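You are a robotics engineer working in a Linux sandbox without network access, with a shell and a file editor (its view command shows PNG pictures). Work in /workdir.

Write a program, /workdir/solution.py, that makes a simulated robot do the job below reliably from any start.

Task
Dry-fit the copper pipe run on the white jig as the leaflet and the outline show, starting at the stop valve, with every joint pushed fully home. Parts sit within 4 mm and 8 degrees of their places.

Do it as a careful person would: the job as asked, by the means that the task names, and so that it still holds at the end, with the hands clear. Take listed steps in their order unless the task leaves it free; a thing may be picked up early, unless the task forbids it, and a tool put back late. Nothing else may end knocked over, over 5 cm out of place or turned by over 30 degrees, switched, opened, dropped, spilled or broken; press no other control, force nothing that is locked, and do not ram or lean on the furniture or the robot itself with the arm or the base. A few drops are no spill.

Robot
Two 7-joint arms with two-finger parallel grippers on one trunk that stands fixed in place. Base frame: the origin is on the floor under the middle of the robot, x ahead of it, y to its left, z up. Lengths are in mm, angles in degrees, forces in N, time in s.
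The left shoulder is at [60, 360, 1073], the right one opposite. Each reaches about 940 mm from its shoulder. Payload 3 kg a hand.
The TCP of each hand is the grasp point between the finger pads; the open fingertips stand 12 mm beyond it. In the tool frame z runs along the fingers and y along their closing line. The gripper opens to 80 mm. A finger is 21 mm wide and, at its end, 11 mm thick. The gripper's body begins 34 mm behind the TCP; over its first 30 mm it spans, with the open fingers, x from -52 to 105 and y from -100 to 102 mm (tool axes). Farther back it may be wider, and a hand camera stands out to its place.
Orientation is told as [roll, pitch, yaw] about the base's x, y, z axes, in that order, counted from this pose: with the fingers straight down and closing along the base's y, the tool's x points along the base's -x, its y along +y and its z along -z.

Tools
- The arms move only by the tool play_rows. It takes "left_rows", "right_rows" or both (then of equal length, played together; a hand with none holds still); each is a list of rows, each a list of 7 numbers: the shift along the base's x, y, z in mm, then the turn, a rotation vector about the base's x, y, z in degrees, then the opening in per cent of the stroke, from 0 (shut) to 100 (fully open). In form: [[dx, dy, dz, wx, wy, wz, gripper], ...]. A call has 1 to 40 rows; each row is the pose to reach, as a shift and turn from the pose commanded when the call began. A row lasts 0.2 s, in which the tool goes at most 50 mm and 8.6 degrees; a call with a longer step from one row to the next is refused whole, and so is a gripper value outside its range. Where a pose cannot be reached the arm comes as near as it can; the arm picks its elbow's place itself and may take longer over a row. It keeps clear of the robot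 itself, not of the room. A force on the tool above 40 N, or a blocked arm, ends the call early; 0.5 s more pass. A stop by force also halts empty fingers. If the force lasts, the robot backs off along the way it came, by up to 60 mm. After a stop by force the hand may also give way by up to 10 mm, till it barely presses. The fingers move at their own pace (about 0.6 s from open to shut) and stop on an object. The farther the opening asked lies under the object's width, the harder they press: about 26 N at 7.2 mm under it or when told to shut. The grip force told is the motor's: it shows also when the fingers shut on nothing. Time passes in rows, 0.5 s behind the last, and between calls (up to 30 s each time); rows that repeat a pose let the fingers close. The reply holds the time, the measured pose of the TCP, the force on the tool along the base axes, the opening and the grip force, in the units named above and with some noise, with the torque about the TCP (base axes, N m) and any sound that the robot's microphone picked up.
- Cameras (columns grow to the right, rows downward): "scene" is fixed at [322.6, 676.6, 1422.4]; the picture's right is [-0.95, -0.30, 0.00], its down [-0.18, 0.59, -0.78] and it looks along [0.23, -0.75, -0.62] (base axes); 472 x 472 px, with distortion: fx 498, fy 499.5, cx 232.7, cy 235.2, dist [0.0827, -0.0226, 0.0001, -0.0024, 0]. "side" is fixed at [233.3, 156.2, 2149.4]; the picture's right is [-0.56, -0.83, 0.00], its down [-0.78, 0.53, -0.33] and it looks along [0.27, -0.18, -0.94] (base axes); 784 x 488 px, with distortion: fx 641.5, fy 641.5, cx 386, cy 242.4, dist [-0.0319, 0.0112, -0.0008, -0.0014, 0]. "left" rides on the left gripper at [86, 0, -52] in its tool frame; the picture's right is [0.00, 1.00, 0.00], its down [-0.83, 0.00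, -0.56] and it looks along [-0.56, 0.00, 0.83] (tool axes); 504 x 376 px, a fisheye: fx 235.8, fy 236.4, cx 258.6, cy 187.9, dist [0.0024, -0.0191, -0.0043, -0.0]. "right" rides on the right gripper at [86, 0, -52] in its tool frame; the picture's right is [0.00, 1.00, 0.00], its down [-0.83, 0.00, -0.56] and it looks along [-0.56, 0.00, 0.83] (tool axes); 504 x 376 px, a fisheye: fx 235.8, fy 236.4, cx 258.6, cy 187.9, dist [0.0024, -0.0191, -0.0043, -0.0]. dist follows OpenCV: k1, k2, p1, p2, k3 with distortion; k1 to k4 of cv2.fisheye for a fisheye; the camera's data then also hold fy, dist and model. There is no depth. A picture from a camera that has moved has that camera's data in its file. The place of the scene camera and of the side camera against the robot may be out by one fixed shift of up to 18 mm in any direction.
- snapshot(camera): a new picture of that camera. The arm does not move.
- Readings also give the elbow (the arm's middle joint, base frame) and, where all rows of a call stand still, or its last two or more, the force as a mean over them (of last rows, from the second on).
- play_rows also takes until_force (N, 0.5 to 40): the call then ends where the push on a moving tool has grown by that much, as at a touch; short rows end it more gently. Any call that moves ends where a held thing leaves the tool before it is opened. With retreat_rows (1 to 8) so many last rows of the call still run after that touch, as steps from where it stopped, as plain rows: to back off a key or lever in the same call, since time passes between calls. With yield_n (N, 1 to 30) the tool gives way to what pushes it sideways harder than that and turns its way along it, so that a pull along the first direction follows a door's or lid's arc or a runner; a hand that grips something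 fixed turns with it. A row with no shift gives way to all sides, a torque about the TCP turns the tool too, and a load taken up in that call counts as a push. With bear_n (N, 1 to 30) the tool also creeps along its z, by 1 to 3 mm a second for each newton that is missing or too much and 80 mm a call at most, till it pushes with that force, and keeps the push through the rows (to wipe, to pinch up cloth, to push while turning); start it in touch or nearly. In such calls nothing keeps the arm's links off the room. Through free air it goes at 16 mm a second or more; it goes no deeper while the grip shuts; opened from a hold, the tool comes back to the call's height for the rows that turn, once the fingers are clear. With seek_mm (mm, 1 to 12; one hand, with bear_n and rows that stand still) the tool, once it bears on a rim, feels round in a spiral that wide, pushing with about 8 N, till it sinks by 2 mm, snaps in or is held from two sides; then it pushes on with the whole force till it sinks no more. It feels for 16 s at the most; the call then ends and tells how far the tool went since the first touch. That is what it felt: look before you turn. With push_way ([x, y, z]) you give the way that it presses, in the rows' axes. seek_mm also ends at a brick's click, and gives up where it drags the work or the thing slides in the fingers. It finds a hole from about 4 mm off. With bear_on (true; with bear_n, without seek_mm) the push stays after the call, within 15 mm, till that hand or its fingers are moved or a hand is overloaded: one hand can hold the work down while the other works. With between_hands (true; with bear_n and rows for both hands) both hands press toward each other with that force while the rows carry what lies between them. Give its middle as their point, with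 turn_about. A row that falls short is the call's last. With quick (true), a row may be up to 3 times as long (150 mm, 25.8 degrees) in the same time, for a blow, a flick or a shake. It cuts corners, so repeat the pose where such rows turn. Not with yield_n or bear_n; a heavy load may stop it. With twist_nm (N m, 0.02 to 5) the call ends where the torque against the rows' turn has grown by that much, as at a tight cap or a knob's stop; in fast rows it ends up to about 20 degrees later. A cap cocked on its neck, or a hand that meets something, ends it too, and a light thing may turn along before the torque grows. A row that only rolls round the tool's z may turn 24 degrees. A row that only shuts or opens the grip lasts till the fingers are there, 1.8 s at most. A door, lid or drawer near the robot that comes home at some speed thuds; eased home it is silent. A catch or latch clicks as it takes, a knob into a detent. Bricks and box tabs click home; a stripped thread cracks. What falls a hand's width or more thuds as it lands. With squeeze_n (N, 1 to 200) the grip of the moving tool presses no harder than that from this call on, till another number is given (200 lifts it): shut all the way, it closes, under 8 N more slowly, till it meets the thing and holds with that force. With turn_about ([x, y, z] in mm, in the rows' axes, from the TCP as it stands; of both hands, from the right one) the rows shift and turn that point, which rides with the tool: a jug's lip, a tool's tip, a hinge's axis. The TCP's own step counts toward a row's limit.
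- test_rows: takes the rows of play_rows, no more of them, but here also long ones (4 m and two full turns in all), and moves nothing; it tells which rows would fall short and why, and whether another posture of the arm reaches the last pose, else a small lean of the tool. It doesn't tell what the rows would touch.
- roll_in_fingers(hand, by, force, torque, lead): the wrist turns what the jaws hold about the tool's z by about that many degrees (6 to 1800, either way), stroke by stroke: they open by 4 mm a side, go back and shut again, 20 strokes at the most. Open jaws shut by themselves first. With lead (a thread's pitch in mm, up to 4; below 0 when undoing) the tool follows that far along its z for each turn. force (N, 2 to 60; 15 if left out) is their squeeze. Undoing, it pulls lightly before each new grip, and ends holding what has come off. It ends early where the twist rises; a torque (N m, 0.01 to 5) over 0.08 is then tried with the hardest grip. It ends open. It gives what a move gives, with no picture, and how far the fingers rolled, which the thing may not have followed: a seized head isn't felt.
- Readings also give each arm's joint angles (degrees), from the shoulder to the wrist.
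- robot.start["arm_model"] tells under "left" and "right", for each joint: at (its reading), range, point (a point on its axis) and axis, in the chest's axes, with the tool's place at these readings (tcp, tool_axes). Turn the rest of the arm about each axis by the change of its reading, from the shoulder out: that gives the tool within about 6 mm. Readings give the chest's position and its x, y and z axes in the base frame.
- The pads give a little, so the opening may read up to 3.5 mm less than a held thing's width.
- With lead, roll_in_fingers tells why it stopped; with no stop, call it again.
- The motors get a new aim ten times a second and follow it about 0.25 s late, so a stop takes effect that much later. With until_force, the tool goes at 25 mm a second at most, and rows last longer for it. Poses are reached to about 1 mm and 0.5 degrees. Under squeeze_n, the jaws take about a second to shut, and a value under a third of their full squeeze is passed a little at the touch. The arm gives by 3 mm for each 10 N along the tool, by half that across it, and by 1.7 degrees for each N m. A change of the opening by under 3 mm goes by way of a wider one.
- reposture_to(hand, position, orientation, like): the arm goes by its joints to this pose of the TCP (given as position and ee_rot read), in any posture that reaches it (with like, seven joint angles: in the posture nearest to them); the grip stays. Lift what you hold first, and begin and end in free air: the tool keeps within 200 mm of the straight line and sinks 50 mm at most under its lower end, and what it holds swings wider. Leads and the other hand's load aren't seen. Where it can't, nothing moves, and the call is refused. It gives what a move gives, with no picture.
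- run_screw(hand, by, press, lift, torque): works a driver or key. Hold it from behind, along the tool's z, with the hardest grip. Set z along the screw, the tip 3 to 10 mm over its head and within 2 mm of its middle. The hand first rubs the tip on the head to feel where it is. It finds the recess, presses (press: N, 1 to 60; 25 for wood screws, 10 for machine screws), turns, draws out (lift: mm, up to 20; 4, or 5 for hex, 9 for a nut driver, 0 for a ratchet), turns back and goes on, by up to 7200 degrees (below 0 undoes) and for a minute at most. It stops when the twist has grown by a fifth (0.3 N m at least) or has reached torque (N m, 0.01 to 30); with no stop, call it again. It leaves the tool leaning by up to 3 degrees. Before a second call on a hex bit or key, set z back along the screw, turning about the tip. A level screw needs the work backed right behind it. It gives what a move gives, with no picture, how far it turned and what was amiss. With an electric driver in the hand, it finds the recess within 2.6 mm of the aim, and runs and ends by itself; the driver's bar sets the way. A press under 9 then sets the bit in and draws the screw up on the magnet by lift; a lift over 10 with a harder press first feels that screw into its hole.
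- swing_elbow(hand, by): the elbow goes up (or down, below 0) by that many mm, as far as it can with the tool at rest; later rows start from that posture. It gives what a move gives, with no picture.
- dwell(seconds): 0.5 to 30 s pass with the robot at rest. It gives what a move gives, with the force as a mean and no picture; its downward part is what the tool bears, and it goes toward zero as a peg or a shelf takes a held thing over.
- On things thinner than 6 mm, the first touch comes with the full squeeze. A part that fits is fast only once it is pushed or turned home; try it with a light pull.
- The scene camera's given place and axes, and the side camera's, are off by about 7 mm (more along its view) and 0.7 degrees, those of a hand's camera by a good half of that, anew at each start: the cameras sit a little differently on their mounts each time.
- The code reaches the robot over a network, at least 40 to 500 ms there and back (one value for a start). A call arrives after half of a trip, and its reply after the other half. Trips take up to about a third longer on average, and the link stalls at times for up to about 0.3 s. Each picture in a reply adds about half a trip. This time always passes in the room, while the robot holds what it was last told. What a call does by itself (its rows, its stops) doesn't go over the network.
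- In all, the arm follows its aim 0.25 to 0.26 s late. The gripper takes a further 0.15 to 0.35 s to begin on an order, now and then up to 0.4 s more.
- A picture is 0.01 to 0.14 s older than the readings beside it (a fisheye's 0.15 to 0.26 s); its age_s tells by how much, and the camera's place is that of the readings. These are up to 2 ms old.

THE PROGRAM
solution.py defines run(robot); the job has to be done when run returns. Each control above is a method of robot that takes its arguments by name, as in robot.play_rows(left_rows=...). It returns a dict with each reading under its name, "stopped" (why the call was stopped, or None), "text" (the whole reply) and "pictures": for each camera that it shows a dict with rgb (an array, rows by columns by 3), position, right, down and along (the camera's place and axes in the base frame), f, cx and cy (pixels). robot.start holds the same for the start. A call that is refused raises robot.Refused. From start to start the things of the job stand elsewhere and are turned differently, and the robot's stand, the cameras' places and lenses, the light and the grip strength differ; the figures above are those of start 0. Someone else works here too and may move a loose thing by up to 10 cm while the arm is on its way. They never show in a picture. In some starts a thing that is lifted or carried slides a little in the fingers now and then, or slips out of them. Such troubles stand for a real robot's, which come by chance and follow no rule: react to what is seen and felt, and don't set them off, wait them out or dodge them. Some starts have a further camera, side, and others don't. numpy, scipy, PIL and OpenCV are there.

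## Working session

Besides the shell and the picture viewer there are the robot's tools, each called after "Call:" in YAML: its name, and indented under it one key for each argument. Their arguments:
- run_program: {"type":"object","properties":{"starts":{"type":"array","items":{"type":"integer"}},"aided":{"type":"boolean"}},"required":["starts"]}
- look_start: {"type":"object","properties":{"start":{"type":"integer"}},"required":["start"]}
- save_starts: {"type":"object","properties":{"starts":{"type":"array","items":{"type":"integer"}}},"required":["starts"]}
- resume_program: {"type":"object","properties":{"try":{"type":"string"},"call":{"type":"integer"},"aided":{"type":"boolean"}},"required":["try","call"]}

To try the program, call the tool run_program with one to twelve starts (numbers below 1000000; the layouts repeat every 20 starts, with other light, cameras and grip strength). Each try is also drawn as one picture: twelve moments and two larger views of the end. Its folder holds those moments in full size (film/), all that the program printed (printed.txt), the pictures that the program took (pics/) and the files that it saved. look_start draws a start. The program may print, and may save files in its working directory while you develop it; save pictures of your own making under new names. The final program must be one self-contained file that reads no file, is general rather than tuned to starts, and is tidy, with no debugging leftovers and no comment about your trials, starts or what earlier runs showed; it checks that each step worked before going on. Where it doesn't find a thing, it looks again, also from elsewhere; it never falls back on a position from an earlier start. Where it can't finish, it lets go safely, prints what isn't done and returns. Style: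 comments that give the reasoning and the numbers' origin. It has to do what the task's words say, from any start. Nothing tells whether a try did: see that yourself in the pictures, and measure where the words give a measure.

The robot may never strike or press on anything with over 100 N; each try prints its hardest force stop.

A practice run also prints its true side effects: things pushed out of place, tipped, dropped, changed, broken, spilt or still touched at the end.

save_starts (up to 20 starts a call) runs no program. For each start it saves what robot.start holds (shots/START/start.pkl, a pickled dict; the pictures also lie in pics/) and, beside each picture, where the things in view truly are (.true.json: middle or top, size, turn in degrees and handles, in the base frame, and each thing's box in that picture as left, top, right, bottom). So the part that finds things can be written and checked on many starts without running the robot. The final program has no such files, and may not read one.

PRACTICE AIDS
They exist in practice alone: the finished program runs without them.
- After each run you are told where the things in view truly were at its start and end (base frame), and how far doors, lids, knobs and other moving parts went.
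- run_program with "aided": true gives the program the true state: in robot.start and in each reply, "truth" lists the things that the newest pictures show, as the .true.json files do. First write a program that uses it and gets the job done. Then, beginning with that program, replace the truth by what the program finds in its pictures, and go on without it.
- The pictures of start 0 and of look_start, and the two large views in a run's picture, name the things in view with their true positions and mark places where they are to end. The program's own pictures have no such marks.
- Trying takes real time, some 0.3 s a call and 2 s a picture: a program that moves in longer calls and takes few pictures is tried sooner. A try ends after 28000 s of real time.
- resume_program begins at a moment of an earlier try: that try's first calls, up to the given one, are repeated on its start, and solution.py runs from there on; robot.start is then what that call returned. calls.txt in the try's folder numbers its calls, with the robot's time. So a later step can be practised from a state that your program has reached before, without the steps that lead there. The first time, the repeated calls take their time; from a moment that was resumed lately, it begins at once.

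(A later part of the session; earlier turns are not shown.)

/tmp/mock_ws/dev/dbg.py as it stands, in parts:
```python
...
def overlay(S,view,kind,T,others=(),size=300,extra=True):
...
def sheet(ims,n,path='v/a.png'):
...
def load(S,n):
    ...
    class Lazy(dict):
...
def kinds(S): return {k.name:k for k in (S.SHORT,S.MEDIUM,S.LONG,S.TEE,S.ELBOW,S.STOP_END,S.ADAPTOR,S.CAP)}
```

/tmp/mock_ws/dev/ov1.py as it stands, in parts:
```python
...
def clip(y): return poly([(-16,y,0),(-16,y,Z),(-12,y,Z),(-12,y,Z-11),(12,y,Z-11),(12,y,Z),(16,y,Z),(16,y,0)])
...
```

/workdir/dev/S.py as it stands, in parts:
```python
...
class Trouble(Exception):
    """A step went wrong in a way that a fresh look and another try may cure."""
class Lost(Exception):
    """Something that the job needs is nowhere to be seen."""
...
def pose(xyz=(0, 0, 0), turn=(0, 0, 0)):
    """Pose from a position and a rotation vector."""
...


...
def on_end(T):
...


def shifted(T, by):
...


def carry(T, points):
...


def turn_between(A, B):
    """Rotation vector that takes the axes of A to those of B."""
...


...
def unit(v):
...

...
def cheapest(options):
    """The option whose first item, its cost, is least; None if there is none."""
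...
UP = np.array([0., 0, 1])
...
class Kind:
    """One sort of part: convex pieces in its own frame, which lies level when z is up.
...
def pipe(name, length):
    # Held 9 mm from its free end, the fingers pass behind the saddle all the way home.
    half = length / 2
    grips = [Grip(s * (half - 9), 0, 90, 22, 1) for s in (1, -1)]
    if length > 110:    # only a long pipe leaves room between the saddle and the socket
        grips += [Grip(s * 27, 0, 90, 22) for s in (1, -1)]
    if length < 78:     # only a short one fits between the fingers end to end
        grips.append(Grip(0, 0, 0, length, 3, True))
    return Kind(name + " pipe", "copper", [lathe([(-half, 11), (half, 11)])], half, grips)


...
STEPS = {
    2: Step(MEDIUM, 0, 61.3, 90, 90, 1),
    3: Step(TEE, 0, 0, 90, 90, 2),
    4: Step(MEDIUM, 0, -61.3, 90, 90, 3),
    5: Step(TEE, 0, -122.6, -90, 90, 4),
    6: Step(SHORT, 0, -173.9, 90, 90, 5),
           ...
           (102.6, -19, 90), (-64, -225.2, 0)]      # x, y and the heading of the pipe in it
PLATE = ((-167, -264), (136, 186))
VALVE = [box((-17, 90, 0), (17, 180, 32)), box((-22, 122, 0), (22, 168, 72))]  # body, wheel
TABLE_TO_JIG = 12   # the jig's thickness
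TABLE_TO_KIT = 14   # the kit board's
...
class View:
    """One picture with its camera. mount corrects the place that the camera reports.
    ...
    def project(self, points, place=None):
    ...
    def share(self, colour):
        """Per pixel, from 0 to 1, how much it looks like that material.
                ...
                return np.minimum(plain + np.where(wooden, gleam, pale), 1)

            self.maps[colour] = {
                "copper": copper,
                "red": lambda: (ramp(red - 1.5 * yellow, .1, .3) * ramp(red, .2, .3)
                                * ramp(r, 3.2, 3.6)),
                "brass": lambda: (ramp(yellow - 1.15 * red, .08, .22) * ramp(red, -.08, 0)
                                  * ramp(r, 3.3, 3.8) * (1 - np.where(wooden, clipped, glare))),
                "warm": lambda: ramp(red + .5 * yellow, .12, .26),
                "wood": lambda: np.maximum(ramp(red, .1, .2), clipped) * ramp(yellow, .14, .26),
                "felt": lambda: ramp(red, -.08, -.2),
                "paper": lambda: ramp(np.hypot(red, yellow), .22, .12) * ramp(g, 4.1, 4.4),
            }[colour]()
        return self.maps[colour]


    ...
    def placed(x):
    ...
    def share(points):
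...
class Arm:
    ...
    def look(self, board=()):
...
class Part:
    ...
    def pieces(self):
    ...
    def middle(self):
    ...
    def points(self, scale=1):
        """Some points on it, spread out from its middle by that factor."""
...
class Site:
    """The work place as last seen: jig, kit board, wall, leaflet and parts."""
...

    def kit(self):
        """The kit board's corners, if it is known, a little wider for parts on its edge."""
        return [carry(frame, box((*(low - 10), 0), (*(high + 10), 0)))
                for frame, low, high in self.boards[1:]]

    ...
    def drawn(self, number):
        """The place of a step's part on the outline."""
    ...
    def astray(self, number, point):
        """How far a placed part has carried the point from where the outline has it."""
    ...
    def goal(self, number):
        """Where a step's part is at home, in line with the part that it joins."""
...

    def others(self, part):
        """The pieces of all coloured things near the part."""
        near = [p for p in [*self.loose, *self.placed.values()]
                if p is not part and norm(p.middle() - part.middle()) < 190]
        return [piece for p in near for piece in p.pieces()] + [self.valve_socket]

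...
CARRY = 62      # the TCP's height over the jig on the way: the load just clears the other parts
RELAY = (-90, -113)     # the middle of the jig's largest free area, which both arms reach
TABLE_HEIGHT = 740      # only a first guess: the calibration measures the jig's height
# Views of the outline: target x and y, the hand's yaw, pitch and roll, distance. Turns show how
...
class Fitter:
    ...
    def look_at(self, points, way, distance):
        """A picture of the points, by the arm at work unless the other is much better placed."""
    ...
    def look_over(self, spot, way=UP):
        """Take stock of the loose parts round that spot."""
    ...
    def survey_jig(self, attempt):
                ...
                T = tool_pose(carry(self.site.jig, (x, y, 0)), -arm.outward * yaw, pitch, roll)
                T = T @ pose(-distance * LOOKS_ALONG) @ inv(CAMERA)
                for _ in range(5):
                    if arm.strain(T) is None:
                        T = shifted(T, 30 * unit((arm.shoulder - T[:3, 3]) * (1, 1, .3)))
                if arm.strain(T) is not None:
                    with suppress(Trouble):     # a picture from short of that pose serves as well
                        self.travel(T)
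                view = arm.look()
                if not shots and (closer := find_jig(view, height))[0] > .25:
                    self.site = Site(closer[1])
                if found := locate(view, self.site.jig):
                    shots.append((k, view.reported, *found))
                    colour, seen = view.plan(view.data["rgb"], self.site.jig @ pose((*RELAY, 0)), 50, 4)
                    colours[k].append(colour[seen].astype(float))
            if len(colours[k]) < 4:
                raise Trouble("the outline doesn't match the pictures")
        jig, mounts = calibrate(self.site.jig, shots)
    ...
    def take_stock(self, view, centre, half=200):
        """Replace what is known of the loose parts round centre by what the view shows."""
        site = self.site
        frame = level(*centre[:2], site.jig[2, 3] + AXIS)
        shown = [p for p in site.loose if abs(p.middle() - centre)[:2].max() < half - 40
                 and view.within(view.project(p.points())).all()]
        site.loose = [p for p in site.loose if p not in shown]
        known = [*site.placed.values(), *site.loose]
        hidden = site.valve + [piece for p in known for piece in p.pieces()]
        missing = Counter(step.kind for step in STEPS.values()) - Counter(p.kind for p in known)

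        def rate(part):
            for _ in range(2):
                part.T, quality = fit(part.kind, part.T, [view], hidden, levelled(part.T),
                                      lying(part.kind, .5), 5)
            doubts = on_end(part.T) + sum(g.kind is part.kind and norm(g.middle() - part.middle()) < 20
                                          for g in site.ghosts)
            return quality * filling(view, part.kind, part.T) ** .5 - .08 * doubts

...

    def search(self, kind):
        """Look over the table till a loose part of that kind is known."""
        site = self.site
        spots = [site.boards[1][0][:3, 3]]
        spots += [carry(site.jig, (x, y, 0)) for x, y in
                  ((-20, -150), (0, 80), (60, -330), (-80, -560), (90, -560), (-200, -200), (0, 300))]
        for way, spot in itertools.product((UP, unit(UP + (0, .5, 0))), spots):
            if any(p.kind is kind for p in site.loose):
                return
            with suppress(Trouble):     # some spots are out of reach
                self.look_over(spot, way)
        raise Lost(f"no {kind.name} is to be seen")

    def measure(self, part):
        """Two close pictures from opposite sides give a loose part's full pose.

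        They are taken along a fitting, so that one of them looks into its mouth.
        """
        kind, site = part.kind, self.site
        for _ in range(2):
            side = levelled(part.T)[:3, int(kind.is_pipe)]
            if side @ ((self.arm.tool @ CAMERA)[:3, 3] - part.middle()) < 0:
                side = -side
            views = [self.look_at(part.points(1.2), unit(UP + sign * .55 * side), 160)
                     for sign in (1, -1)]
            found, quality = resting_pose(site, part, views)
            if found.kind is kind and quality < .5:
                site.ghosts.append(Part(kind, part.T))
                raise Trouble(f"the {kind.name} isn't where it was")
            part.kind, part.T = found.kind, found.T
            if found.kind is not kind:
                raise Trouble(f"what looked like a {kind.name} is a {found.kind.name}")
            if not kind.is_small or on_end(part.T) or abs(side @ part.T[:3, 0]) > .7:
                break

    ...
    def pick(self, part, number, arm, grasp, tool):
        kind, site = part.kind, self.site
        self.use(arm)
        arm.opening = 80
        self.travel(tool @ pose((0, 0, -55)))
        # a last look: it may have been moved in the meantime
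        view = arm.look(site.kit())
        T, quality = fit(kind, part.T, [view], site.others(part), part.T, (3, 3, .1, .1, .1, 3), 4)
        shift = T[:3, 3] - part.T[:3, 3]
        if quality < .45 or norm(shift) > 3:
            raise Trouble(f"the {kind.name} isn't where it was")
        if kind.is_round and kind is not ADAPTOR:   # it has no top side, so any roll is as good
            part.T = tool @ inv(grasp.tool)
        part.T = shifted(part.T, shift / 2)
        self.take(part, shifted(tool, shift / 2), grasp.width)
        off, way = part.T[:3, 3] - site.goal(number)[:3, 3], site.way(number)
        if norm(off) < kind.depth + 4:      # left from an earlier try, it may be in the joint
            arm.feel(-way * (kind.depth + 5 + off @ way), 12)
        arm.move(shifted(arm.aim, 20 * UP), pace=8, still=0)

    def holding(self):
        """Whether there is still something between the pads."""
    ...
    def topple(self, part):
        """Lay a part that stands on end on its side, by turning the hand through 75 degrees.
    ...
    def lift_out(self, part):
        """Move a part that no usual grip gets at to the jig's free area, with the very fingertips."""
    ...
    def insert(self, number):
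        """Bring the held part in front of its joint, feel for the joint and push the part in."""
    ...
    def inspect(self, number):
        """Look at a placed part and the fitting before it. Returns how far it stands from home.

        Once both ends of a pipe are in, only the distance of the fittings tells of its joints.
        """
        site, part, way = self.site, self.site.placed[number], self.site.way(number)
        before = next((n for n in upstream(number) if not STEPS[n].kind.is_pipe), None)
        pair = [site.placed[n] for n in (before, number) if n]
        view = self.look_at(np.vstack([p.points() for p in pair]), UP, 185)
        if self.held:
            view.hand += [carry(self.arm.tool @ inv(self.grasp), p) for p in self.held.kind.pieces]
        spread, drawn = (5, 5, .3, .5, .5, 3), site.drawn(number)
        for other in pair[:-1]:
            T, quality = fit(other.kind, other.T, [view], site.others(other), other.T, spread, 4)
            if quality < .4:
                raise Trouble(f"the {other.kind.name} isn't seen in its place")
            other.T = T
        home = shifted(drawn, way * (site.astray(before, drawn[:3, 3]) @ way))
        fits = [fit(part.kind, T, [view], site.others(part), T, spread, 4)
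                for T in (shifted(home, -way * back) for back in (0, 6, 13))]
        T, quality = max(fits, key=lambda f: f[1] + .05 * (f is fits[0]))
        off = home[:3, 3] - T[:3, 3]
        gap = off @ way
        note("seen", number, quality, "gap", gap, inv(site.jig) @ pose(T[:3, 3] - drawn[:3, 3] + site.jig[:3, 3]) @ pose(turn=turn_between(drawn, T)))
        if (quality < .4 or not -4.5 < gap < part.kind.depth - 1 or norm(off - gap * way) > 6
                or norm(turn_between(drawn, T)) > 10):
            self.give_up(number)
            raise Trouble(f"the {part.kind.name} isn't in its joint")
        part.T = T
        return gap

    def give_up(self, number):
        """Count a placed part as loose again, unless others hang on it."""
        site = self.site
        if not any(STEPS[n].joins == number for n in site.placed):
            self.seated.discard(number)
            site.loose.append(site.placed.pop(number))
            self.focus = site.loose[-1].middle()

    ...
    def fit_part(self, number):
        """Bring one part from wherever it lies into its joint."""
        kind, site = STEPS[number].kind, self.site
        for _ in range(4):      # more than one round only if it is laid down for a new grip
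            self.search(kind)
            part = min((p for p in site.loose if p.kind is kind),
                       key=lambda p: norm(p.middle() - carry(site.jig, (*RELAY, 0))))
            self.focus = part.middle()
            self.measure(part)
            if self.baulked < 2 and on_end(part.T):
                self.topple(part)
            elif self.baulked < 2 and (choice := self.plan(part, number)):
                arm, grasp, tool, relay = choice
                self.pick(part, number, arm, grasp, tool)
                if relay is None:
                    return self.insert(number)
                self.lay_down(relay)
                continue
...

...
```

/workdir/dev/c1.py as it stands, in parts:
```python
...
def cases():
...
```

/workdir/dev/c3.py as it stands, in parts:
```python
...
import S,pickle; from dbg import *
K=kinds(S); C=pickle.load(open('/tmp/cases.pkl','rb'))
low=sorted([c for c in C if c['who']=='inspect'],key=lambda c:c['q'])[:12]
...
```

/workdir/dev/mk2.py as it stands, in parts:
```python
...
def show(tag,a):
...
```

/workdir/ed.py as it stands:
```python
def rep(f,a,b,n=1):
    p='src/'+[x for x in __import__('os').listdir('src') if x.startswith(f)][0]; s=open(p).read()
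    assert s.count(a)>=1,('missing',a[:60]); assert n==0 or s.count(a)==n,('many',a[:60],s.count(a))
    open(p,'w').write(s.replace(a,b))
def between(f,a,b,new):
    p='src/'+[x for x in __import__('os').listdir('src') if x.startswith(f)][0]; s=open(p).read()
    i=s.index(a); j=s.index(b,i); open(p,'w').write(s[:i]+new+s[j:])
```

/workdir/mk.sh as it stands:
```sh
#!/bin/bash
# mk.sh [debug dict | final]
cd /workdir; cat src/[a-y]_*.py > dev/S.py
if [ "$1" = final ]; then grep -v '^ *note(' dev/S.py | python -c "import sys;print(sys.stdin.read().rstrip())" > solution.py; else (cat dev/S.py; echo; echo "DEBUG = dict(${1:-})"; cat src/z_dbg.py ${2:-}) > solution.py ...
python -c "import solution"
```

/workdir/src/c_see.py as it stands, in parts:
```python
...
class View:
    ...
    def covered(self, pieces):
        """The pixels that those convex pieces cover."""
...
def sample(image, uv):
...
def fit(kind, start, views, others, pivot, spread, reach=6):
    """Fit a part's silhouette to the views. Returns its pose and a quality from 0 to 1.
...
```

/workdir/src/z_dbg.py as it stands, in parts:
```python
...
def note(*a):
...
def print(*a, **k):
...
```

View /workdir/v/a.png

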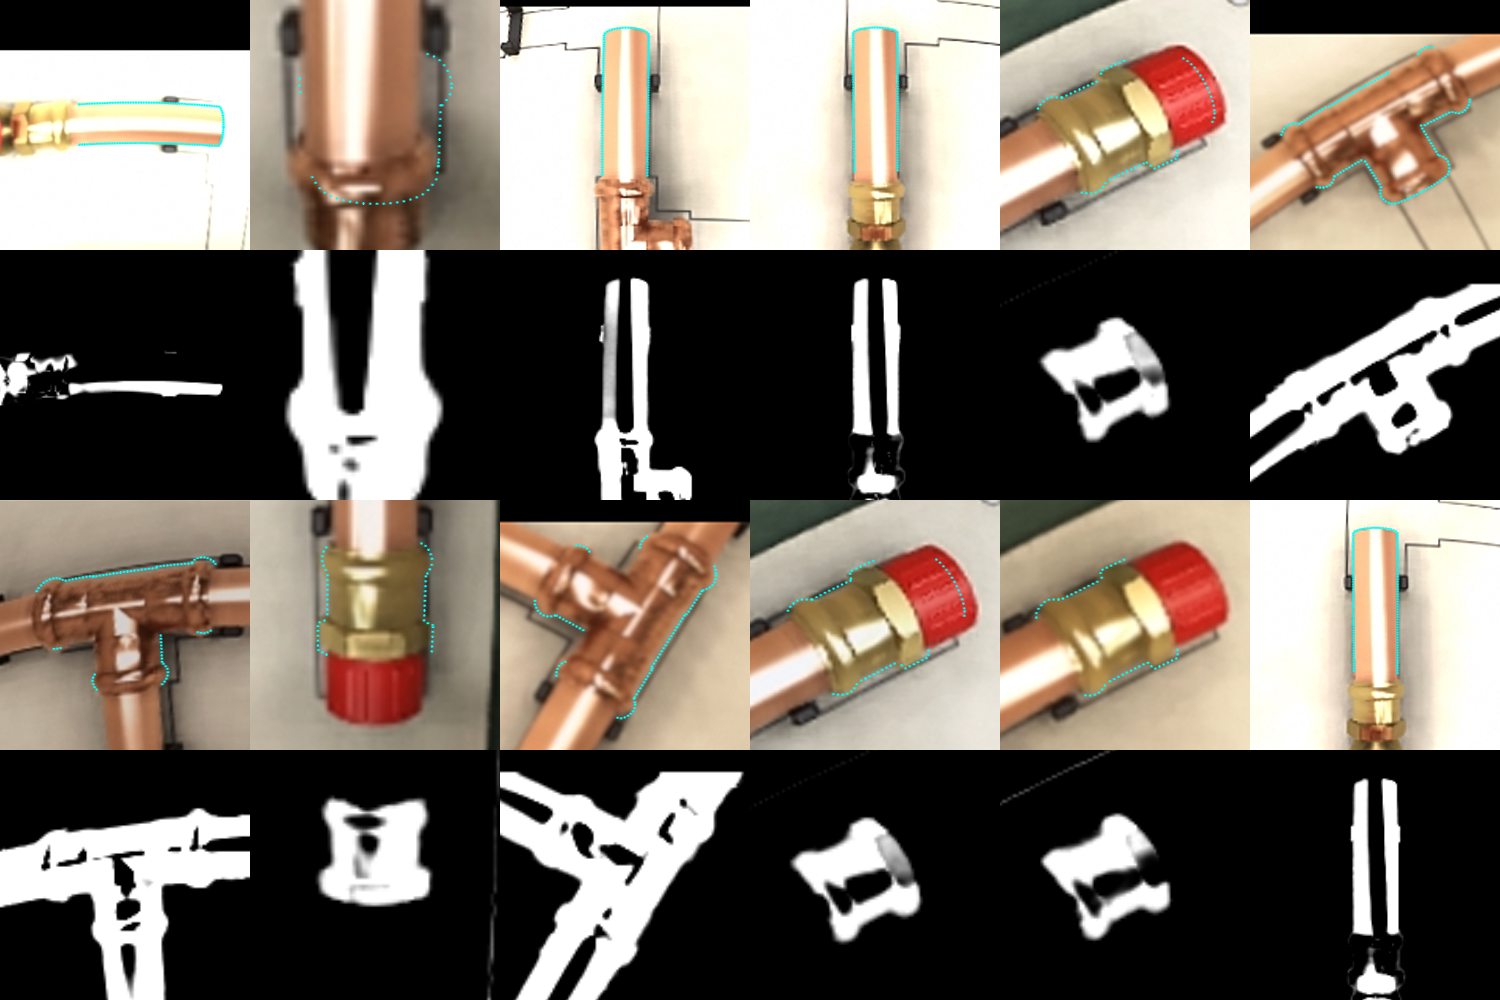

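```bash
cd /workdir && cat > /tmp/t.py <<'E'
import sys;sys.path.insert(0,'dev')
import S,pickle; from dbg import *
K=kinds(S); C=pickle.load(open('/tmp/cases.pkl','rb'))
c=[c for c in C if c['run']=='039_start117' and c['idx']==19][0]
v=S.View(*c['args'])
for x in (-30,10):
  pts=S.carry(c['T'],[(x,y,0) for y in np.arange(-15,15.1,1.5)]); uv=v.project(pts).round().astype(int)
  print([tuple(v.data['rgb'][b,a].tolist()) for a,b in uv])
V,L=load(S,'039_start117')
ims=[V[i].data['rgb'] for i in (27,28,29)]
V,L=load(S,'039_start114')
ims+=[V[i].data['rgb'] for i in (27,43,44)]
ims+=[np.repeat((V[i].share('copper')*255).astype(np.uint8)[...,None],3,2) for i in (27,43,44)]
sheet(ims,3)
E
python /tmp/t.py
```

```text
[(255, 255, 252), (218, 216, 196), (255, 255, 230), (255, 255, 224), (253, 253, 204), (255, 255, 193), (255, 252, 184), (254, 249, 181), (255, 251, 197), (255, 255, 243), (255, 255, 255), (255, 255, 253), (255, 255, 246), (250, 211, 174), (228, 158, 113), (241, 167, 119), (251, 181, 133), (247, 187, 142), (255, 236, 207), (255, 255, 241), (227, 225, 208)]
[(255, 255, 255), (255, 255, 253), (255, 255, 235), (255, 255, 208), (255, 255, 198), (255, 255, 193), (255, 253, 185), (254, 252, 190), (255, 255, 227), (255, 255, 253), (255, 254, 255), (255, 255, 255), (255, 255, 242), (246, 211, 168), (253, 197, 145), (253, 200, 147), (255, 214, 160), (247, 217, 176), (255, 255, 242), (255, 255, 254), (255, 255, 254)]
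```

View /workdir/v/a.png

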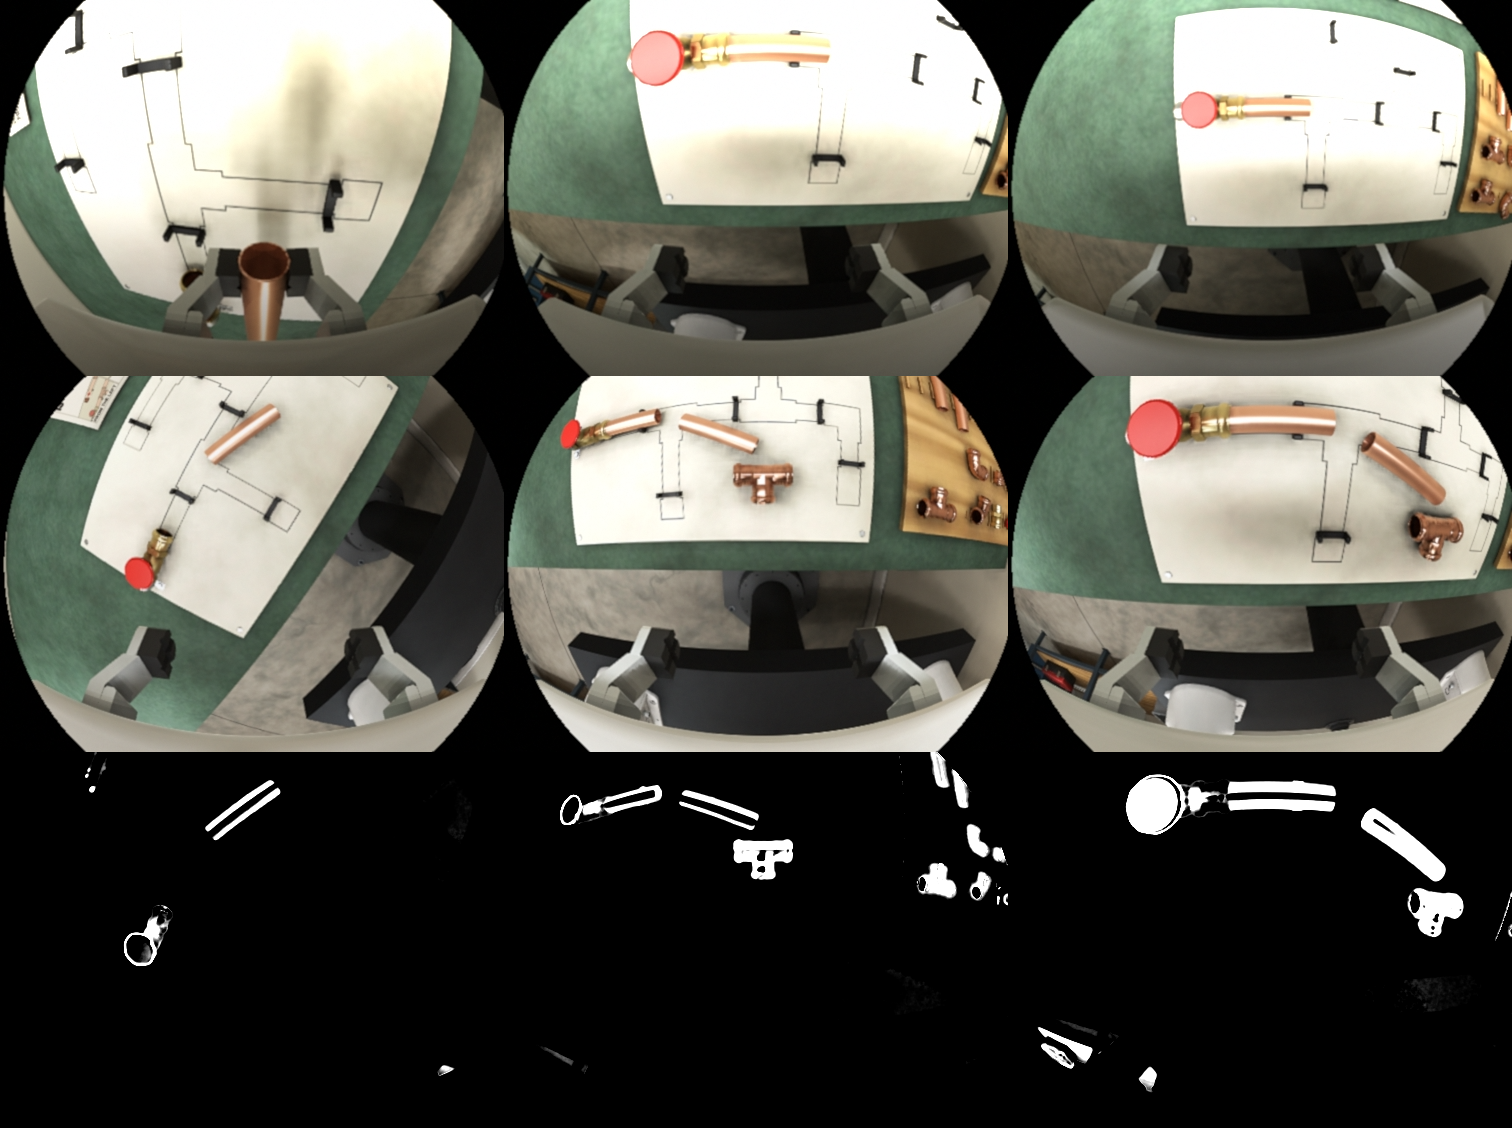

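```bash
cd /workdir && export PYTHONPATH=$PYTHONPATH:/workdir && grep -n "def share" -A48 src/c_see.py | head -5 && python - <<'E'
from ed import *
between('c_see','''        Log colour ratios don't change with shade.''','''def sample(image, uv):''','''        Log colour ratios don't change with shade. With the jig as white, the hue below is
        about 0.35 on copper, 0.08 on the wood and 0 on the jig; brass is yellower than wood.
        Nearly black pixels (saddles, finger pads) have no hue to speak of. Where their red is
        clipped, copper and wood both look yellow, and where blue is too, the colour is lost.
        """
        if colour not in self.maps:
            r, g, b = np.log(cv2.GaussianBlur(self.rgb, (0, 0), .6) + 6).transpose(2, 0, 1)
            red, yellow = r - g, g - b
            hue = red - .45 * yellow

            def ramp(value, none, full):
                return np.clip((value - none) / (full - none), 0, 1)

            clipped, _, glare = ramp(np.float32(self.data["rgb"]), 240, 250).transpose(2, 0, 1)
            wooden = self.covered(self.board) if self.board else np.ones(r.shape, bool)
            # copper is about as red as it is yellow, which tells what was clipped
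            warmth = np.maximum(red, yellow * clipped * ~wooden) + .5 * yellow

            def copper():
                plain = ramp(hue, .12, .24) * ramp(hue, 1.1, .8) * ramp(r, 3.6, 4)
                # over the wood, which is yellower, its white gleam counts too
                near = cv2.dilate(np.uint8(plain > .8), np.ones((15, 15)))
                near &= self.covered(self.board) & ~self.covered(self.hand)
                gleam = near * ramp(yellow, .22, .14) * ramp(g, 4.7, 5)
                # away from the wood it may be as pale as that, if bright: shade is a little warm too
                pale = (ramp(warmth, .14, .26) * np.maximum(ramp(hue, -.02, .04), clipped)
                        * ramp(hue, 1.1, .8) * ramp(r, R0, R1) * (1 - glare))
                return np.minimum(plain + np.where(wooden, gleam, pale), 1)

            self.maps[colour] = {
                "copper": copper,
                "red": lambda: (ramp(red - 1.5 * yellow, .1, .3) * ramp(red, .2, .3)
                                * ramp(r, 3.2, 3.6)),
                "brass": lambda: (ramp(yellow - 1.15 * red, .08, .22) * ramp(red, -.08, 0)
                                  * ramp(r, 3.3, 3.8) * (1 - np.where(wooden, clipped, glare))),
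                "warm": lambda: ramp(warmth, .12, .26),
                "wood": lambda: np.maximum(ramp(red, .1, .2), clipped) * ramp(yellow, .14, .26),
                "felt": lambda: ramp(red, -.08, -.2),
                "paper": lambda: ramp(np.hypot(red, yellow), .22, .12) * ramp(g, 4.1, 4.4),
            }[colour]()
        return self.maps[colour]


''')
E
./mk.sh; cat > dev/c4.py <<'E'
import sys;sys.path.insert(0,'dev')
import S,pickle; from dbg import *
from numpy.linalg import norm
cv2.setNumThreads(1)
K=kinds(S); C=pickle.load(open('/tmp/cases.pkl','rb'))
S.R0,S.R1=map(float,sys.argv[1:3])
out=[]
for c in C[::2]+[c for c in C if c['run']=='039_start117' and c['idx']==19]:
    if c['true'] is None and c['q']>.5: continue
    k=K[c['kind']]
    v=S.View(*c['args']); T,q=S.fit(k,c['start'],[v],c['others'],c['pivot'],c['spread'],c['reach'])
    e=lambda T: S.carry(T,k.middle)-c['true'] if c['true'] is not None else np.zeros(3)
    out.append((c['run'],c['idx'],c['who'],c['kind'],c['q'],q,e(c['T']),e(T),norm(S.turn_between(T,c['T']))))
pickle.dump(out,open(f'/tmp/c4_{sys.argv[1]}.pkl','wb'))
for who in ('inspect','check_hold'):
  for kind in K:
    o=[x for x in out if x[2]==who and x[3]==kind]
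    if not o: continue
    e0=np.array([norm(x[6][:2 if who=='inspect' else 3]) for x in o]); e1=np.array([norm(x[7][:2 if who=='inspect' else 3]) for x in o])
    print(who,kind,len(o),'q',np.percentile([x[4] for x in o],[0,10,50]).round(2),np.percentile([x[5] for x in o],[0,10,50]).round(2),'err',np.percentile(e0,[50,90]).round(2),np.percentile(e1,[50,90]).round(2),'chg',np.percentile([norm(x[6]-x[7]) for x in o],[50,90,100]).round(2))
print(out[-1][:6])
E
export OMP_NUM_THREADS=1; (python dev/c4.py 4 4.4 > /tmp/a.txt &  python dev/c4.py 4.9 5.2 > /tmp/b.txt; wait); cat /tmp/a.txt /tmp/b.txt
```

```text
67:    def share(self, colour):
68-        """Per pixel, from 0 to 1, how much it looks like that material.
69-
70-        Log colour ratios don't change with shade. With the jig as white, the hue below is
71-        about 0.35 on copper, 0.08 on the wood and 0 on the jig; brass is yellower than wood.
inspect short pipe 19 q [0.82 0.85 0.95] [0.82 0.87 0.96] err [0.96 1.41] [1.06 1.54] chg [0.17 0.63 0.78]
inspect medium pipe 22 q [0.34 0.83 0.95] [0.8  0.87 0.96] err [0.78 1.18] [0.81 1.14] chg [0.11 0.27 0.52]
inspect long pipe 39 q [0.8  0.87 0.94] [0.79 0.85 0.93] err [0.74 1.23] [0.81 1.24] chg [0.14 0.3  0.75]
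inspect tee 95 q [0.62 0.67 0.79] [0.59 0.75 0.82] err [0.83 1.37] [0.81 1.38] chg [0.12 0.47 2.51]
inspect elbow 106 q [0.64 0.75 0.84] [0.67 0.77 0.86] err [0.84 1.33] [0.89 1.41] chg [0.13 0.32 0.66]
inspect stop end 64 q [0.4  0.75 0.83] [0.4  0.71 0.82] err [0.81 1.75] [0.89 2.05] chg [0.09 0.63 3.35]
inspect adaptor 47 q [0.6  0.74 0.8 ] [0.6  0.74 0.8 ] err [0.79 1.39] [0.79 1.39] chg [0.   0.   0.06]
inspect thread cap 19 q [0.91 0.97 1.  ] [0.91 0.97 1.  ] err [0.96 1.94] [0.96 1.94] chg [0. 0. 0.]
check_hold short pipe 45 q [0.78 0.91 0.94] [0.85 0.93 0.97] err [1.38 2.23] [1.22 2.1 ] chg [0.18 0.31 0.75]
check_hold medium pipe 23 q [0.01 0.76 0.96] [0.01 0.98 1.  ] err [2.06 3.15] [1.95 2.62] chg [0.18 0.71 1.42]
check_hold long pipe 6 q [0.87 0.91 0.97] [0.89 0.93 0.98] err [1.59 3.77] [1.19 2.03] chg [0.42 2.55 2.93]
check_hold tee 29 q [0.73 0.78 0.81] [0.76 0.79 0.85] err [1.44 1.79] [1.43 1.76] chg [0.1  0.2  1.08]
check_hold elbow 23 q [0.67 0.76 0.79] [0.77 0.8  0.85] err [1.75 2.29] [1.74 2.23] chg [0.07 0.14 0.41]
check_hold stop end 7 q [0.6  0.63 0.71] [0.57 0.63 0.78] err [2.83 5.73] [ 2.55 10.04] chg [ 0.89  6.55 10.27]
check_hold adaptor 13 q [0.64 0.66 0.78] [0.64 0.65 0.78] err [1.66 1.99] [1.66 1.98] chg [0.   0.01 0.06]
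check_hold thread cap 11 q [0.89 0.9  0.98] [0.89 0.9  0.98] err [1.01 2.32] [1.01 2.32] chg [0. 0. 0.]
('039_start117', 19, 'inspect', 'medium pipe', np.float32(0.34469467), np.float32(0.795115))
inspect short pipe 19 q [0.82 0.85 0.95] [0.82 0.85 0.97] err [0.96 1.41] [0.85 1.35] chg [0.03 0.08 0.3 ]
inspect medium pipe 22 q [0.34 0.83 0.95] [0.79 0.89 0.96] err [0.78 1.18] [0.82 1.18] chg [0.04 0.14 0.24]
inspect long pipe 39 q [0.8  0.87 0.94] [0.8  0.86 0.94] err [0.74 1.23] [0.75 1.21] chg [0.04 0.12 0.23]
inspect tee 95 q [0.62 0.67 0.79] [0.57 0.72 0.8 ] err [0.83 1.37] [0.83 1.4 ] chg [0.07 0.49 2.45]
inspect elbow 106 q [0.64 0.75 0.84] [0.66 0.75 0.83] err [0.84 1.33] [0.81 1.35] chg [0.06 0.21 1.04]
inspect stop end 64 q [0.4  0.75 0.83] [0.43 0.7  0.82] err [0.81 1.75] [0.86 1.82] chg [0.06 0.32 3.03]
inspect adaptor 47 q [0.6  0.74 0.8 ] [0.6  0.74 0.8 ] err [0.79 1.39] [0.79 1.39] chg [0.   0.   0.06]
inspect thread cap 19 q [0.91 0.97 1.  ] [0.91 0.97 1.  ] err [0.96 1.94] [0.96 1.94] chg [0. 0. 0.]
check_hold short pipe 45 q [0.78 0.91 0.94] [0.85 0.93 0.97] err [1.38 2.23] [1.32 2.08] chg [0.11 0.23 0.33]
check_hold medium pipe 23 q [0.01 0.76 0.96] [0.01 0.92 1.  ] err [2.06 3.15] [2.13 3.  ] chg [0.13 0.53 0.82]
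check_hold long pipe 6 q [0.87 0.91 0.97] [0.9  0.94 0.98] err [1.59 3.77] [1.23 1.86] chg [0.36 2.74 2.9 ]
check_hold tee 29 q [0.73 0.78 0.81] [0.76 0.78 0.83] err [1.44 1.79] [1.42 1.75] chg [0.04 0.11 0.29]
check_hold elbow 23 q [0.67 0.76 0.79] [0.69 0.76 0.81] err [1.75 2.29] [1.72 2.26] chg [0.03 0.1  0.16]
check_hold stop end 7 q [0.6  0.63 0.71] [0.64 0.65 0.76] err [2.83 5.73] [2.76 7.16] chg [0.48 2.   3.99]
check_hold adaptor 13 q [0.64 0.66 0.78] [0.64 0.65 0.78] err [1.66 1.99] [1.66 1.98] chg [0.   0.01 0.06]
check_hold thread cap 11 q [0.89 0.9  0.98] [0.89 0.9  0.98] err [1.01 2.32] [1.01 2.32] chg [0. 0. 0.]
('039_start117', 19, 'inspect', 'medium pipe', np.float32(0.34469467), np.float32(0.7951411))
```

```bash
cd /workdir && sed -i 's/ramp(r, R0, R1)/ramp(r, 4.9, 5.2)/' src/c_see.py && ./mk.sh && cat > /tmp/t.py <<'E'
import sys;sys.path.insert(0,'dev')
import S,pickle; from dbg import *
from numpy.linalg import norm
K=kinds(S); C={(c['run'],c['idx']):c for c in pickle.load(open('/tmp/cases.pkl','rb'))}
O=pickle.load(open('/tmp/c4_4.9.pkl','rb'))
O=sorted(O,key=lambda x:-norm(x[6]-x[7]))[:12]
ims=[]
for x in O:
    print(x[:4],round(float(x[4]),2),round(float(x[5]),2),x[6].round(1),x[7].round(1))
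    c=C[x[:2]]; v=S.View(*c['args']); T,q=S.fit(K[c['kind']],c['start'],[v],c['others'],c['pivot'],c['spread'],c['reach']); ims.append(overlay(S,v,K[c['kind']],T,c['others'],250))
sheet(ims,6)
E
python /tmp/t.py
```

```text
('037_start2', 569, 'check_hold', 'stop end') 0.71 0.84 [1.5 7.9 3.7] [ 1.2 11.9  3.4]
('031_start13', 709, 'inspect', 'stop end') 0.8 0.58 [-0.  -2.8 -1.2] [-0.1 -5.9 -1.2]
('031_start11', 145, 'check_hold', 'long pipe') 0.96 0.9 [ 2.4 -1.1 -0.3] [-0.5 -1.  -0.3]
('035_start3', 144, 'check_hold', 'long pipe') 0.87 0.97 [ 4.8 -0.2 -0.7] [ 2.3 -0.2 -0.7]
('031_start11', 431, 'inspect', 'tee') 0.72 0.75 [ 1.8  0.7 -0.6] [-0.7  0.8 -0.5]
('031_start13', 325, 'inspect', 'stop end') 0.82 0.73 [-0.4 -0.3 -0.2] [-2.1 -0.6 -0.2]
('031_start9', 480, 'inspect', 'tee') 0.66 0.78 [ 0.6  0.9 -1.2] [-1.   0.8 -1.1]
('037_start2', 795, 'inspect', 'elbow') 0.64 0.78 [-0.6 -0.2 -0.6] [ 0.4 -0.1 -0.6]
('035_start3', 47, 'inspect', 'tee') 0.78 0.78 [-1.8 -0.5 -1.2] [-0.9 -0.1 -1.3]
('035_start3', 309, 'inspect', 'stop end') 0.78 0.88 [-0.3  0.1 -1.2] [-1.1 -0.3 -1.2]
('036_start4', 34, 'inspect', 'tee') 0.85 0.82 [-0.5 -0.4 -0.6] [ 0.1  0.2 -0.6]
('029_start6', 564, 'inspect', 'tee') 0.64 0.57 [-0.1  0.5 -0.8] [-0.8 -0.1 -0.8]
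```

View /workdir/v/a.png

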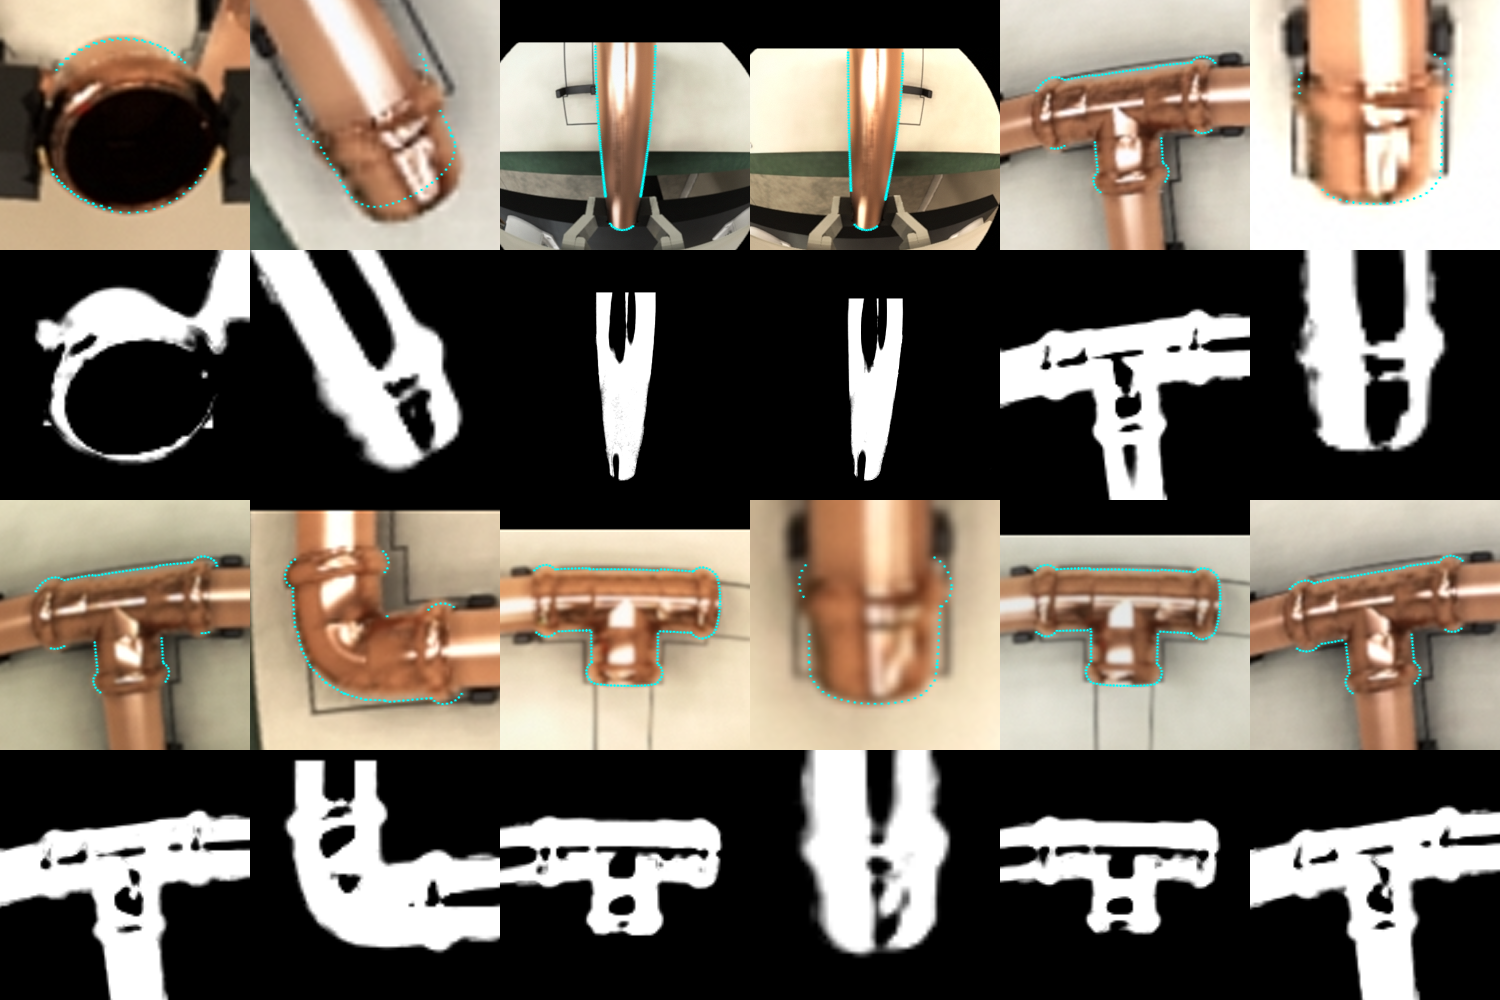

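```bash
cd /workdir && export PYTHONPATH=$PYTHONPATH:/workdir && python - <<'E'
from ed import *
between('c_see','''            wooden = self.covered(self.board) if self.board''','''                "red": lambda''','''            wooden = self.covered(self.board) if self.board else np.ones(r.shape, bool)

            def copper():   # over the wood, which is yellower, its white gleam counts too
                plain = ramp(hue, .12, .24) * ramp(hue, 1.1, .8) * ramp(r, 3.6, 4)
                near = cv2.dilate(np.uint8(plain > .8), np.ones((15, 15)))
                near &= self.covered(self.board) & ~self.covered(self.hand)
                return np.minimum(plain + near * ramp(yellow, .22, .14) * ramp(g, 4.7, 5), 1)

            def pale_copper():  # a pipe's lit side is as pale as the wood, and about as red as yellow
                warmth = np.maximum(red, yellow * clipped) + .5 * yellow
                pale = ramp(warmth, .14, .26) * np.maximum(ramp(hue, -.02, .04), clipped)
                pale *= ramp(hue, 1.1, .8) * ramp(r, 4.9, 5.2) * (1 - glare) * ~wooden
                return np.minimum(self.share("copper") + pale, 1)

            self.maps[colour] = {
                "copper": copper,
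                "pale copper": pale_copper,
''')
rep('c_see','"warm": lambda: ramp(warmth, .12, .26),','"warm": lambda: ramp(red + .5 * yellow, .12, .26),')
rep('b_parts','Kind(name + " pipe", "copper",','Kind(name + " pipe", "pale copper",')
rep('h_job','''        view = arm.look()
        if not self.holding():''','''        view = arm.look(site.kit())
        if not self.holding():''')
rep('h_job','''        known = [*site.placed.values(), *site.loose]
        hidden = site.valve + [piece for p in known for piece in p.pieces()]
        missing = Counter(step.kind for step in STEPS.values()) - Counter(p.kind for p in known)
''','''        hidden = site.valve + [piece for p in site.parts() for piece in p.pieces()]
        missing = site.missing()
''')
rep('f_site','''    def kit(self):''','''    def parts(self):
        return [*self.loose, *self.placed.values()]

    def missing(self):
        """How many parts of each kind are not accounted for."""
        return Counter(step.kind for step in STEPS.values()) - Counter(p.kind for p in self.parts())

    def kit(self):''')
rep('f_site','''        near = [p for p in [*self.loose, *self.placed.values()]
                if p is not part and norm(p.middle() - part.middle()) < 190]''','''        near = [p for p in self.parts() if p is not part and norm(p.middle() - part.middle()) < 190]''')
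between('h_job','''    def search(self, kind):''','''    def measure(self, part):''','''    def search(self, kind):
        """The loose part of that kind to take next: the one nearest to the jig's free area.

        One that isn't accounted for may lie in the way, so the table is searched for it first.
        """
        site = self.site
        spots = [site.boards[1][0][:3, 3]]
        spots += [carry(site.jig, (x, y, 0)) for x, y in
                  ((-20, -150), (0, 80), (60, -330), (-80, -560), (90, -560), (-200, -200), (0, 300))]
        for way, spot in itertools.product((UP, unit(UP + (0, .5, 0))), spots):
            if site.missing()[kind]:
                with suppress(Trouble):     # some spots are out of reach
                    self.look_over(spot, way)
        if found := cheapest((site.from_relay(p), p) for p in site.loose if p.kind is kind):
            return found[1]
        raise Lost(f"no {kind.name} is to be seen")

''')
rep('f_site','''    def others(self, part):''','''    def from_relay(self, part):
        return norm(part.middle() - carry(self.jig, (*RELAY, 0)))

    def strays(self, number):
        """The loose parts that have come to lie where a step's part and the fingers have to go."""
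        lane = carry(shifted(self.goal(number), -12 * self.way(number)), STEPS[number].kind.cloud)
        return [p for p in self.loose
                if self.from_relay(p) > 55 and cKDTree(lane).query(p.points())[0].min() < 25]

    def others(self, part):''')
rep('h_job','''RELAY = (-90, -113)     # the middle of the jig's largest free area, which both arms reach
''','')
rep('b_parts','''PLATE = ((-167, -264), (136, 186))
''','''PLATE = ((-167, -264), (136, 186))
RELAY = (-90, -113)     # the middle of the jig's largest free area, which both arms reach
''')
between('h_job','''        for _ in range(4):      # more than one round only''','''            elif self.baulked < 2 and (choice''','''        for _ in range(5):      # more than one round only if a part has to be laid down on the way
            wanted = self.search(kind)
            part = next((p for p in site.strays(number) if p is not wanted), wanted)
            self.focus = part.middle()
            self.measure(part)
            if part is not wanted:
                self.lift_out(part)
            elif self.baulked < 2 and on_end(part.T):
                self.topple(part)
''')
between('h_job','''        view = self.look_at(np.vstack([p.points() for p in pair]), UP, 185)''','''    def give_up(self, number):''','''        spread, drawn = (5, 5, .3, .5, .5, 3), site.drawn(number)
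        for slant in (0, .45):      # from a second place, the gleams and the exposure are different
            view = self.look_at(np.vstack([p.points() for p in pair]), unit(UP - (slant, 0, 0)), 185)
            if self.held:
                view.hand += [carry(self.arm.tool @ inv(self.grasp), p) for p in self.held.kind.pieces]
            if before:
                other = pair[0]
                T, quality = fit(other.kind, other.T, [view], site.others(other), other.T, spread, 4)
                if quality < .4:
                    continue
                other.T = T
            home = shifted(drawn, way * (site.astray(before, drawn[:3, 3]) @ way))
            fits = [fit(part.kind, T, [view], site.others(part), T, spread, 4)
                    for T in (shifted(home, -way * back) for back in (0, 6, 13))]
            T, quality = max(fits, key=lambda f: f[1] + .05 * (f is fits[0]))
            off = home[:3, 3] - T[:3, 3]
            gap = off @ way
            note("seen", number, quality, "gap", gap, inv(site.jig) @ pose(T[:3, 3] - drawn[:3, 3] + site.jig[:3, 3]) @ pose(turn=turn_between(drawn, T)))
            if (quality > .45 and -4.5 < gap < part.kind.depth - 1 and norm(off - gap * way) < 6
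                    and norm(turn_between(drawn, T)) < 10):
                part.T = T
                return gap
        self.give_up(number)
        raise Trouble(f"the {part.kind.name} isn't seen in its joint")

''')
E
./mk.sh; cat > /tmp/t.py <<'E'
import sys;sys.path.insert(0,'dev')
import S,pickle; from dbg import *
from numpy.linalg import norm
K=kinds(S)
class R: pass
def stock(run,vi,placed=(),centre=(-20,-60,0)):
    V,L=load(S,run); jig=[e for e in L if e['who']=='cal'][-1]['r'][0]
    f=S.Fitter.__new__(S.Fitter); f.site=S.Site(jig)
    for n in placed: f.site.placed[n]=S.Part(S.STEPS[n].kind,f.site.drawn(n))
    f.take_stock(V[vi],S.carry(jig,centre))
    print(run,vi,[(p.kind.name,show(S,np.linalg.inv(jig)@p.T)) for p in f.site.loose], [[p.kind.name for p in f.site.strays(n)] for n in (2,3,4)])
stock('039_start114',27); stock('039_start114',43,[2],(-90,-113,0)); stock('039_start117',29); stock('039_start117',28)
C=pickle.load(open('/tmp/cases.pkl','rb'))
c=[c for c in C if c['run']=='039_start117' and c['idx']==19][0]
v=S.View(*c['args']); print(S.fit(K[c['kind']],c['start'],[v],c['others'],c['pivot'],c['spread'],c['reach'])[1])
E
python /tmp/t.py
```

```text
039_start114 27 [('medium pipe', [-27.65, -60.6, 10.75, -0.0, -0.42, 67.67])] [['medium pipe'], ['medium pipe'], ['medium pipe']]
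039_start114 43 [('tee', [-84.8, -115.58, 14.34, -0.27, -0.43, 90.13]), ('medium pipe', [-32.02, -63.31, 10.87, 0.0, 0.62, 66.47])] [['medium pipe'], ['medium pipe'], ['medium pipe']]
039_start117 29 [('short pipe', [0.63, 51.26, 11.01, -0.0, -0.52, 90.25])] [['short pipe'], ['short pipe'], []]
039_start117 28 [('long pipe', [0.9, 70.73, 11.02, -0.0, -0.51, 90.57])] [['long pipe'], ['long pipe'], []]
0.88492143
```

```bash
cd /workdir && cat dev/mall.sh; bash dev/mall.sh 3 14 2>&1 | tail -12; awk 'length>108' solution.py | grep -v "note(" | head -3
```

```text
export OMP_NUM_THREADS=1 OPENBLAS_NUM_THREADS=1; mkdir -p /tmp/mk; cd /workdir
echo "$@" | tr ' ' '\n' | xargs -P2 -I{} sh -c 'python dev/mock.py {} > /tmp/mk/{} 2>&1'
for k in "$@"; do cat /tmp/mk/$k | cut -c1-700; done
== 3 (562, 11)
The run is fitted and checked.
2r 3r 4r 5r 6r 7r 8r 9r 10r 11r> 11r 12r 13r> 13r 14r> 14l 15r 16r> 16l | sim 2943s cpu 92 {'repost': 158, 'look': 119} {'viewpoint': 11, 'plan': 38, 'press': 10}
2:90r(90,0,0;8) 3:90r(90,0,0;8) 4:90r(90,0,0;8) 5:90r(0,0,0;17) 6:90r(90,0,0;8) 7:90r(90,0,0;8) 8:0r(180,0,0;8) 9:0r(180,0,0;8) 10:180r(0,0,0;8) 11:180r(0,0,0;8) 5:0r(0,0,0;8) 11:90r(90,0,0;8) 12:-90r(90,0,-8;7) 13:-90r(90,0,-8;7) 11:90r(90,0,0;8) 7:90r(90,0,0;8) 7:180r(0,0,0;8) 14:0l(180,0,0;8) 15:0r(180,-10,0;7) 16:0l(180,0,0;8) 7:90l(-90,-10,0;7) 13:-90l(-90,0,8;7) 11:90l(-90,0,8;7) 9:0l(180,0,0;8) 16:0l(180,0,0;8) 7:180l(180,0,8;7) 11:180l(0,-10,-8;7)
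{'elbow-wall': 77, 'wrist-wall': 19, 'wrist-table': 84, 'twist': 14, 'limit': 13, 'hand-wall': 11, 'hand-leaflet': 7, 'hands': 288, 'room': 8, 'load': 16}
  !! twist (14, '', ['survey_table', 'travel', 'sweep', 'right_elbow'])
== 14 (562, 161)
The run is fitted and checked.
2r 3r 4r 5r 6r> 6l 7r 8r 9r 10r 11r> 11r 12r 13r> 13l 14r> 14r 15r 16r> 16r | sim 2974s cpu 95 {'repost': 142, 'look': 122} {'viewpoint': 12, 'plan': 39, 'press': 10}
2:90r(90,0,0;8) 3:90r(90,0,0;8) 4:90r(90,0,0;8) 5:90r(0,0,0;17) 6:90l(-90,0,0;8) 7:90r(90,0,0;8) 8:0r(180,0,0;8) 9:0r(180,0,0;8) 10:180r(0,0,0;8) 11:180r(0,0,0;8) 5:0r(0,0,0;8) 11:90r(90,0,0;8) 12:-90r(90,-20,-8;16) 13:-90l(-90,0,0;8) 11:90l(-90,0,0;8) 7:90l(-90,0,0;8) 7:180l(180,0,0;8) 14:0r(180,0,0;8) 15:0r(180,0,0;8) 16:0r(180,0,8;7) 7:90r(90,0,0;8) 13:-90r(90,-20,-8;11) 11:90r(90,0,0;8) 9:0r(180,0,0;8) 16:0r(180,0,8;7) 7:180r(180,0,0;8) 11:180r(0,0,0;8)
{'elbow-wall': 39, 'wrist-wall': 13, 'wrist-table': 71, 'twist': 49, 'limit': 8, 'hand-wall': 6, 'hand-leaflet': 6, 'hands': 268, 'room': 8, 'load': 16}
def _fmt(T): return np.r_[T[:3, 3], Rotation.from_matrix(T[:3, :3]).as_euler('xyz', degrees=True)].round(1).tolist()
    if isinstance(a, np.ndarray): return str(_fmt(a) if a.shape == (4, 4) else a.round(1).tolist()).replace(',', '')
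        T = me.arm.tool @ inv(me.grasp); t = _true_of(me.held.kind, carry(T, me.held.kind.middle)); extra = ['#', len(LOG) - 4]
```

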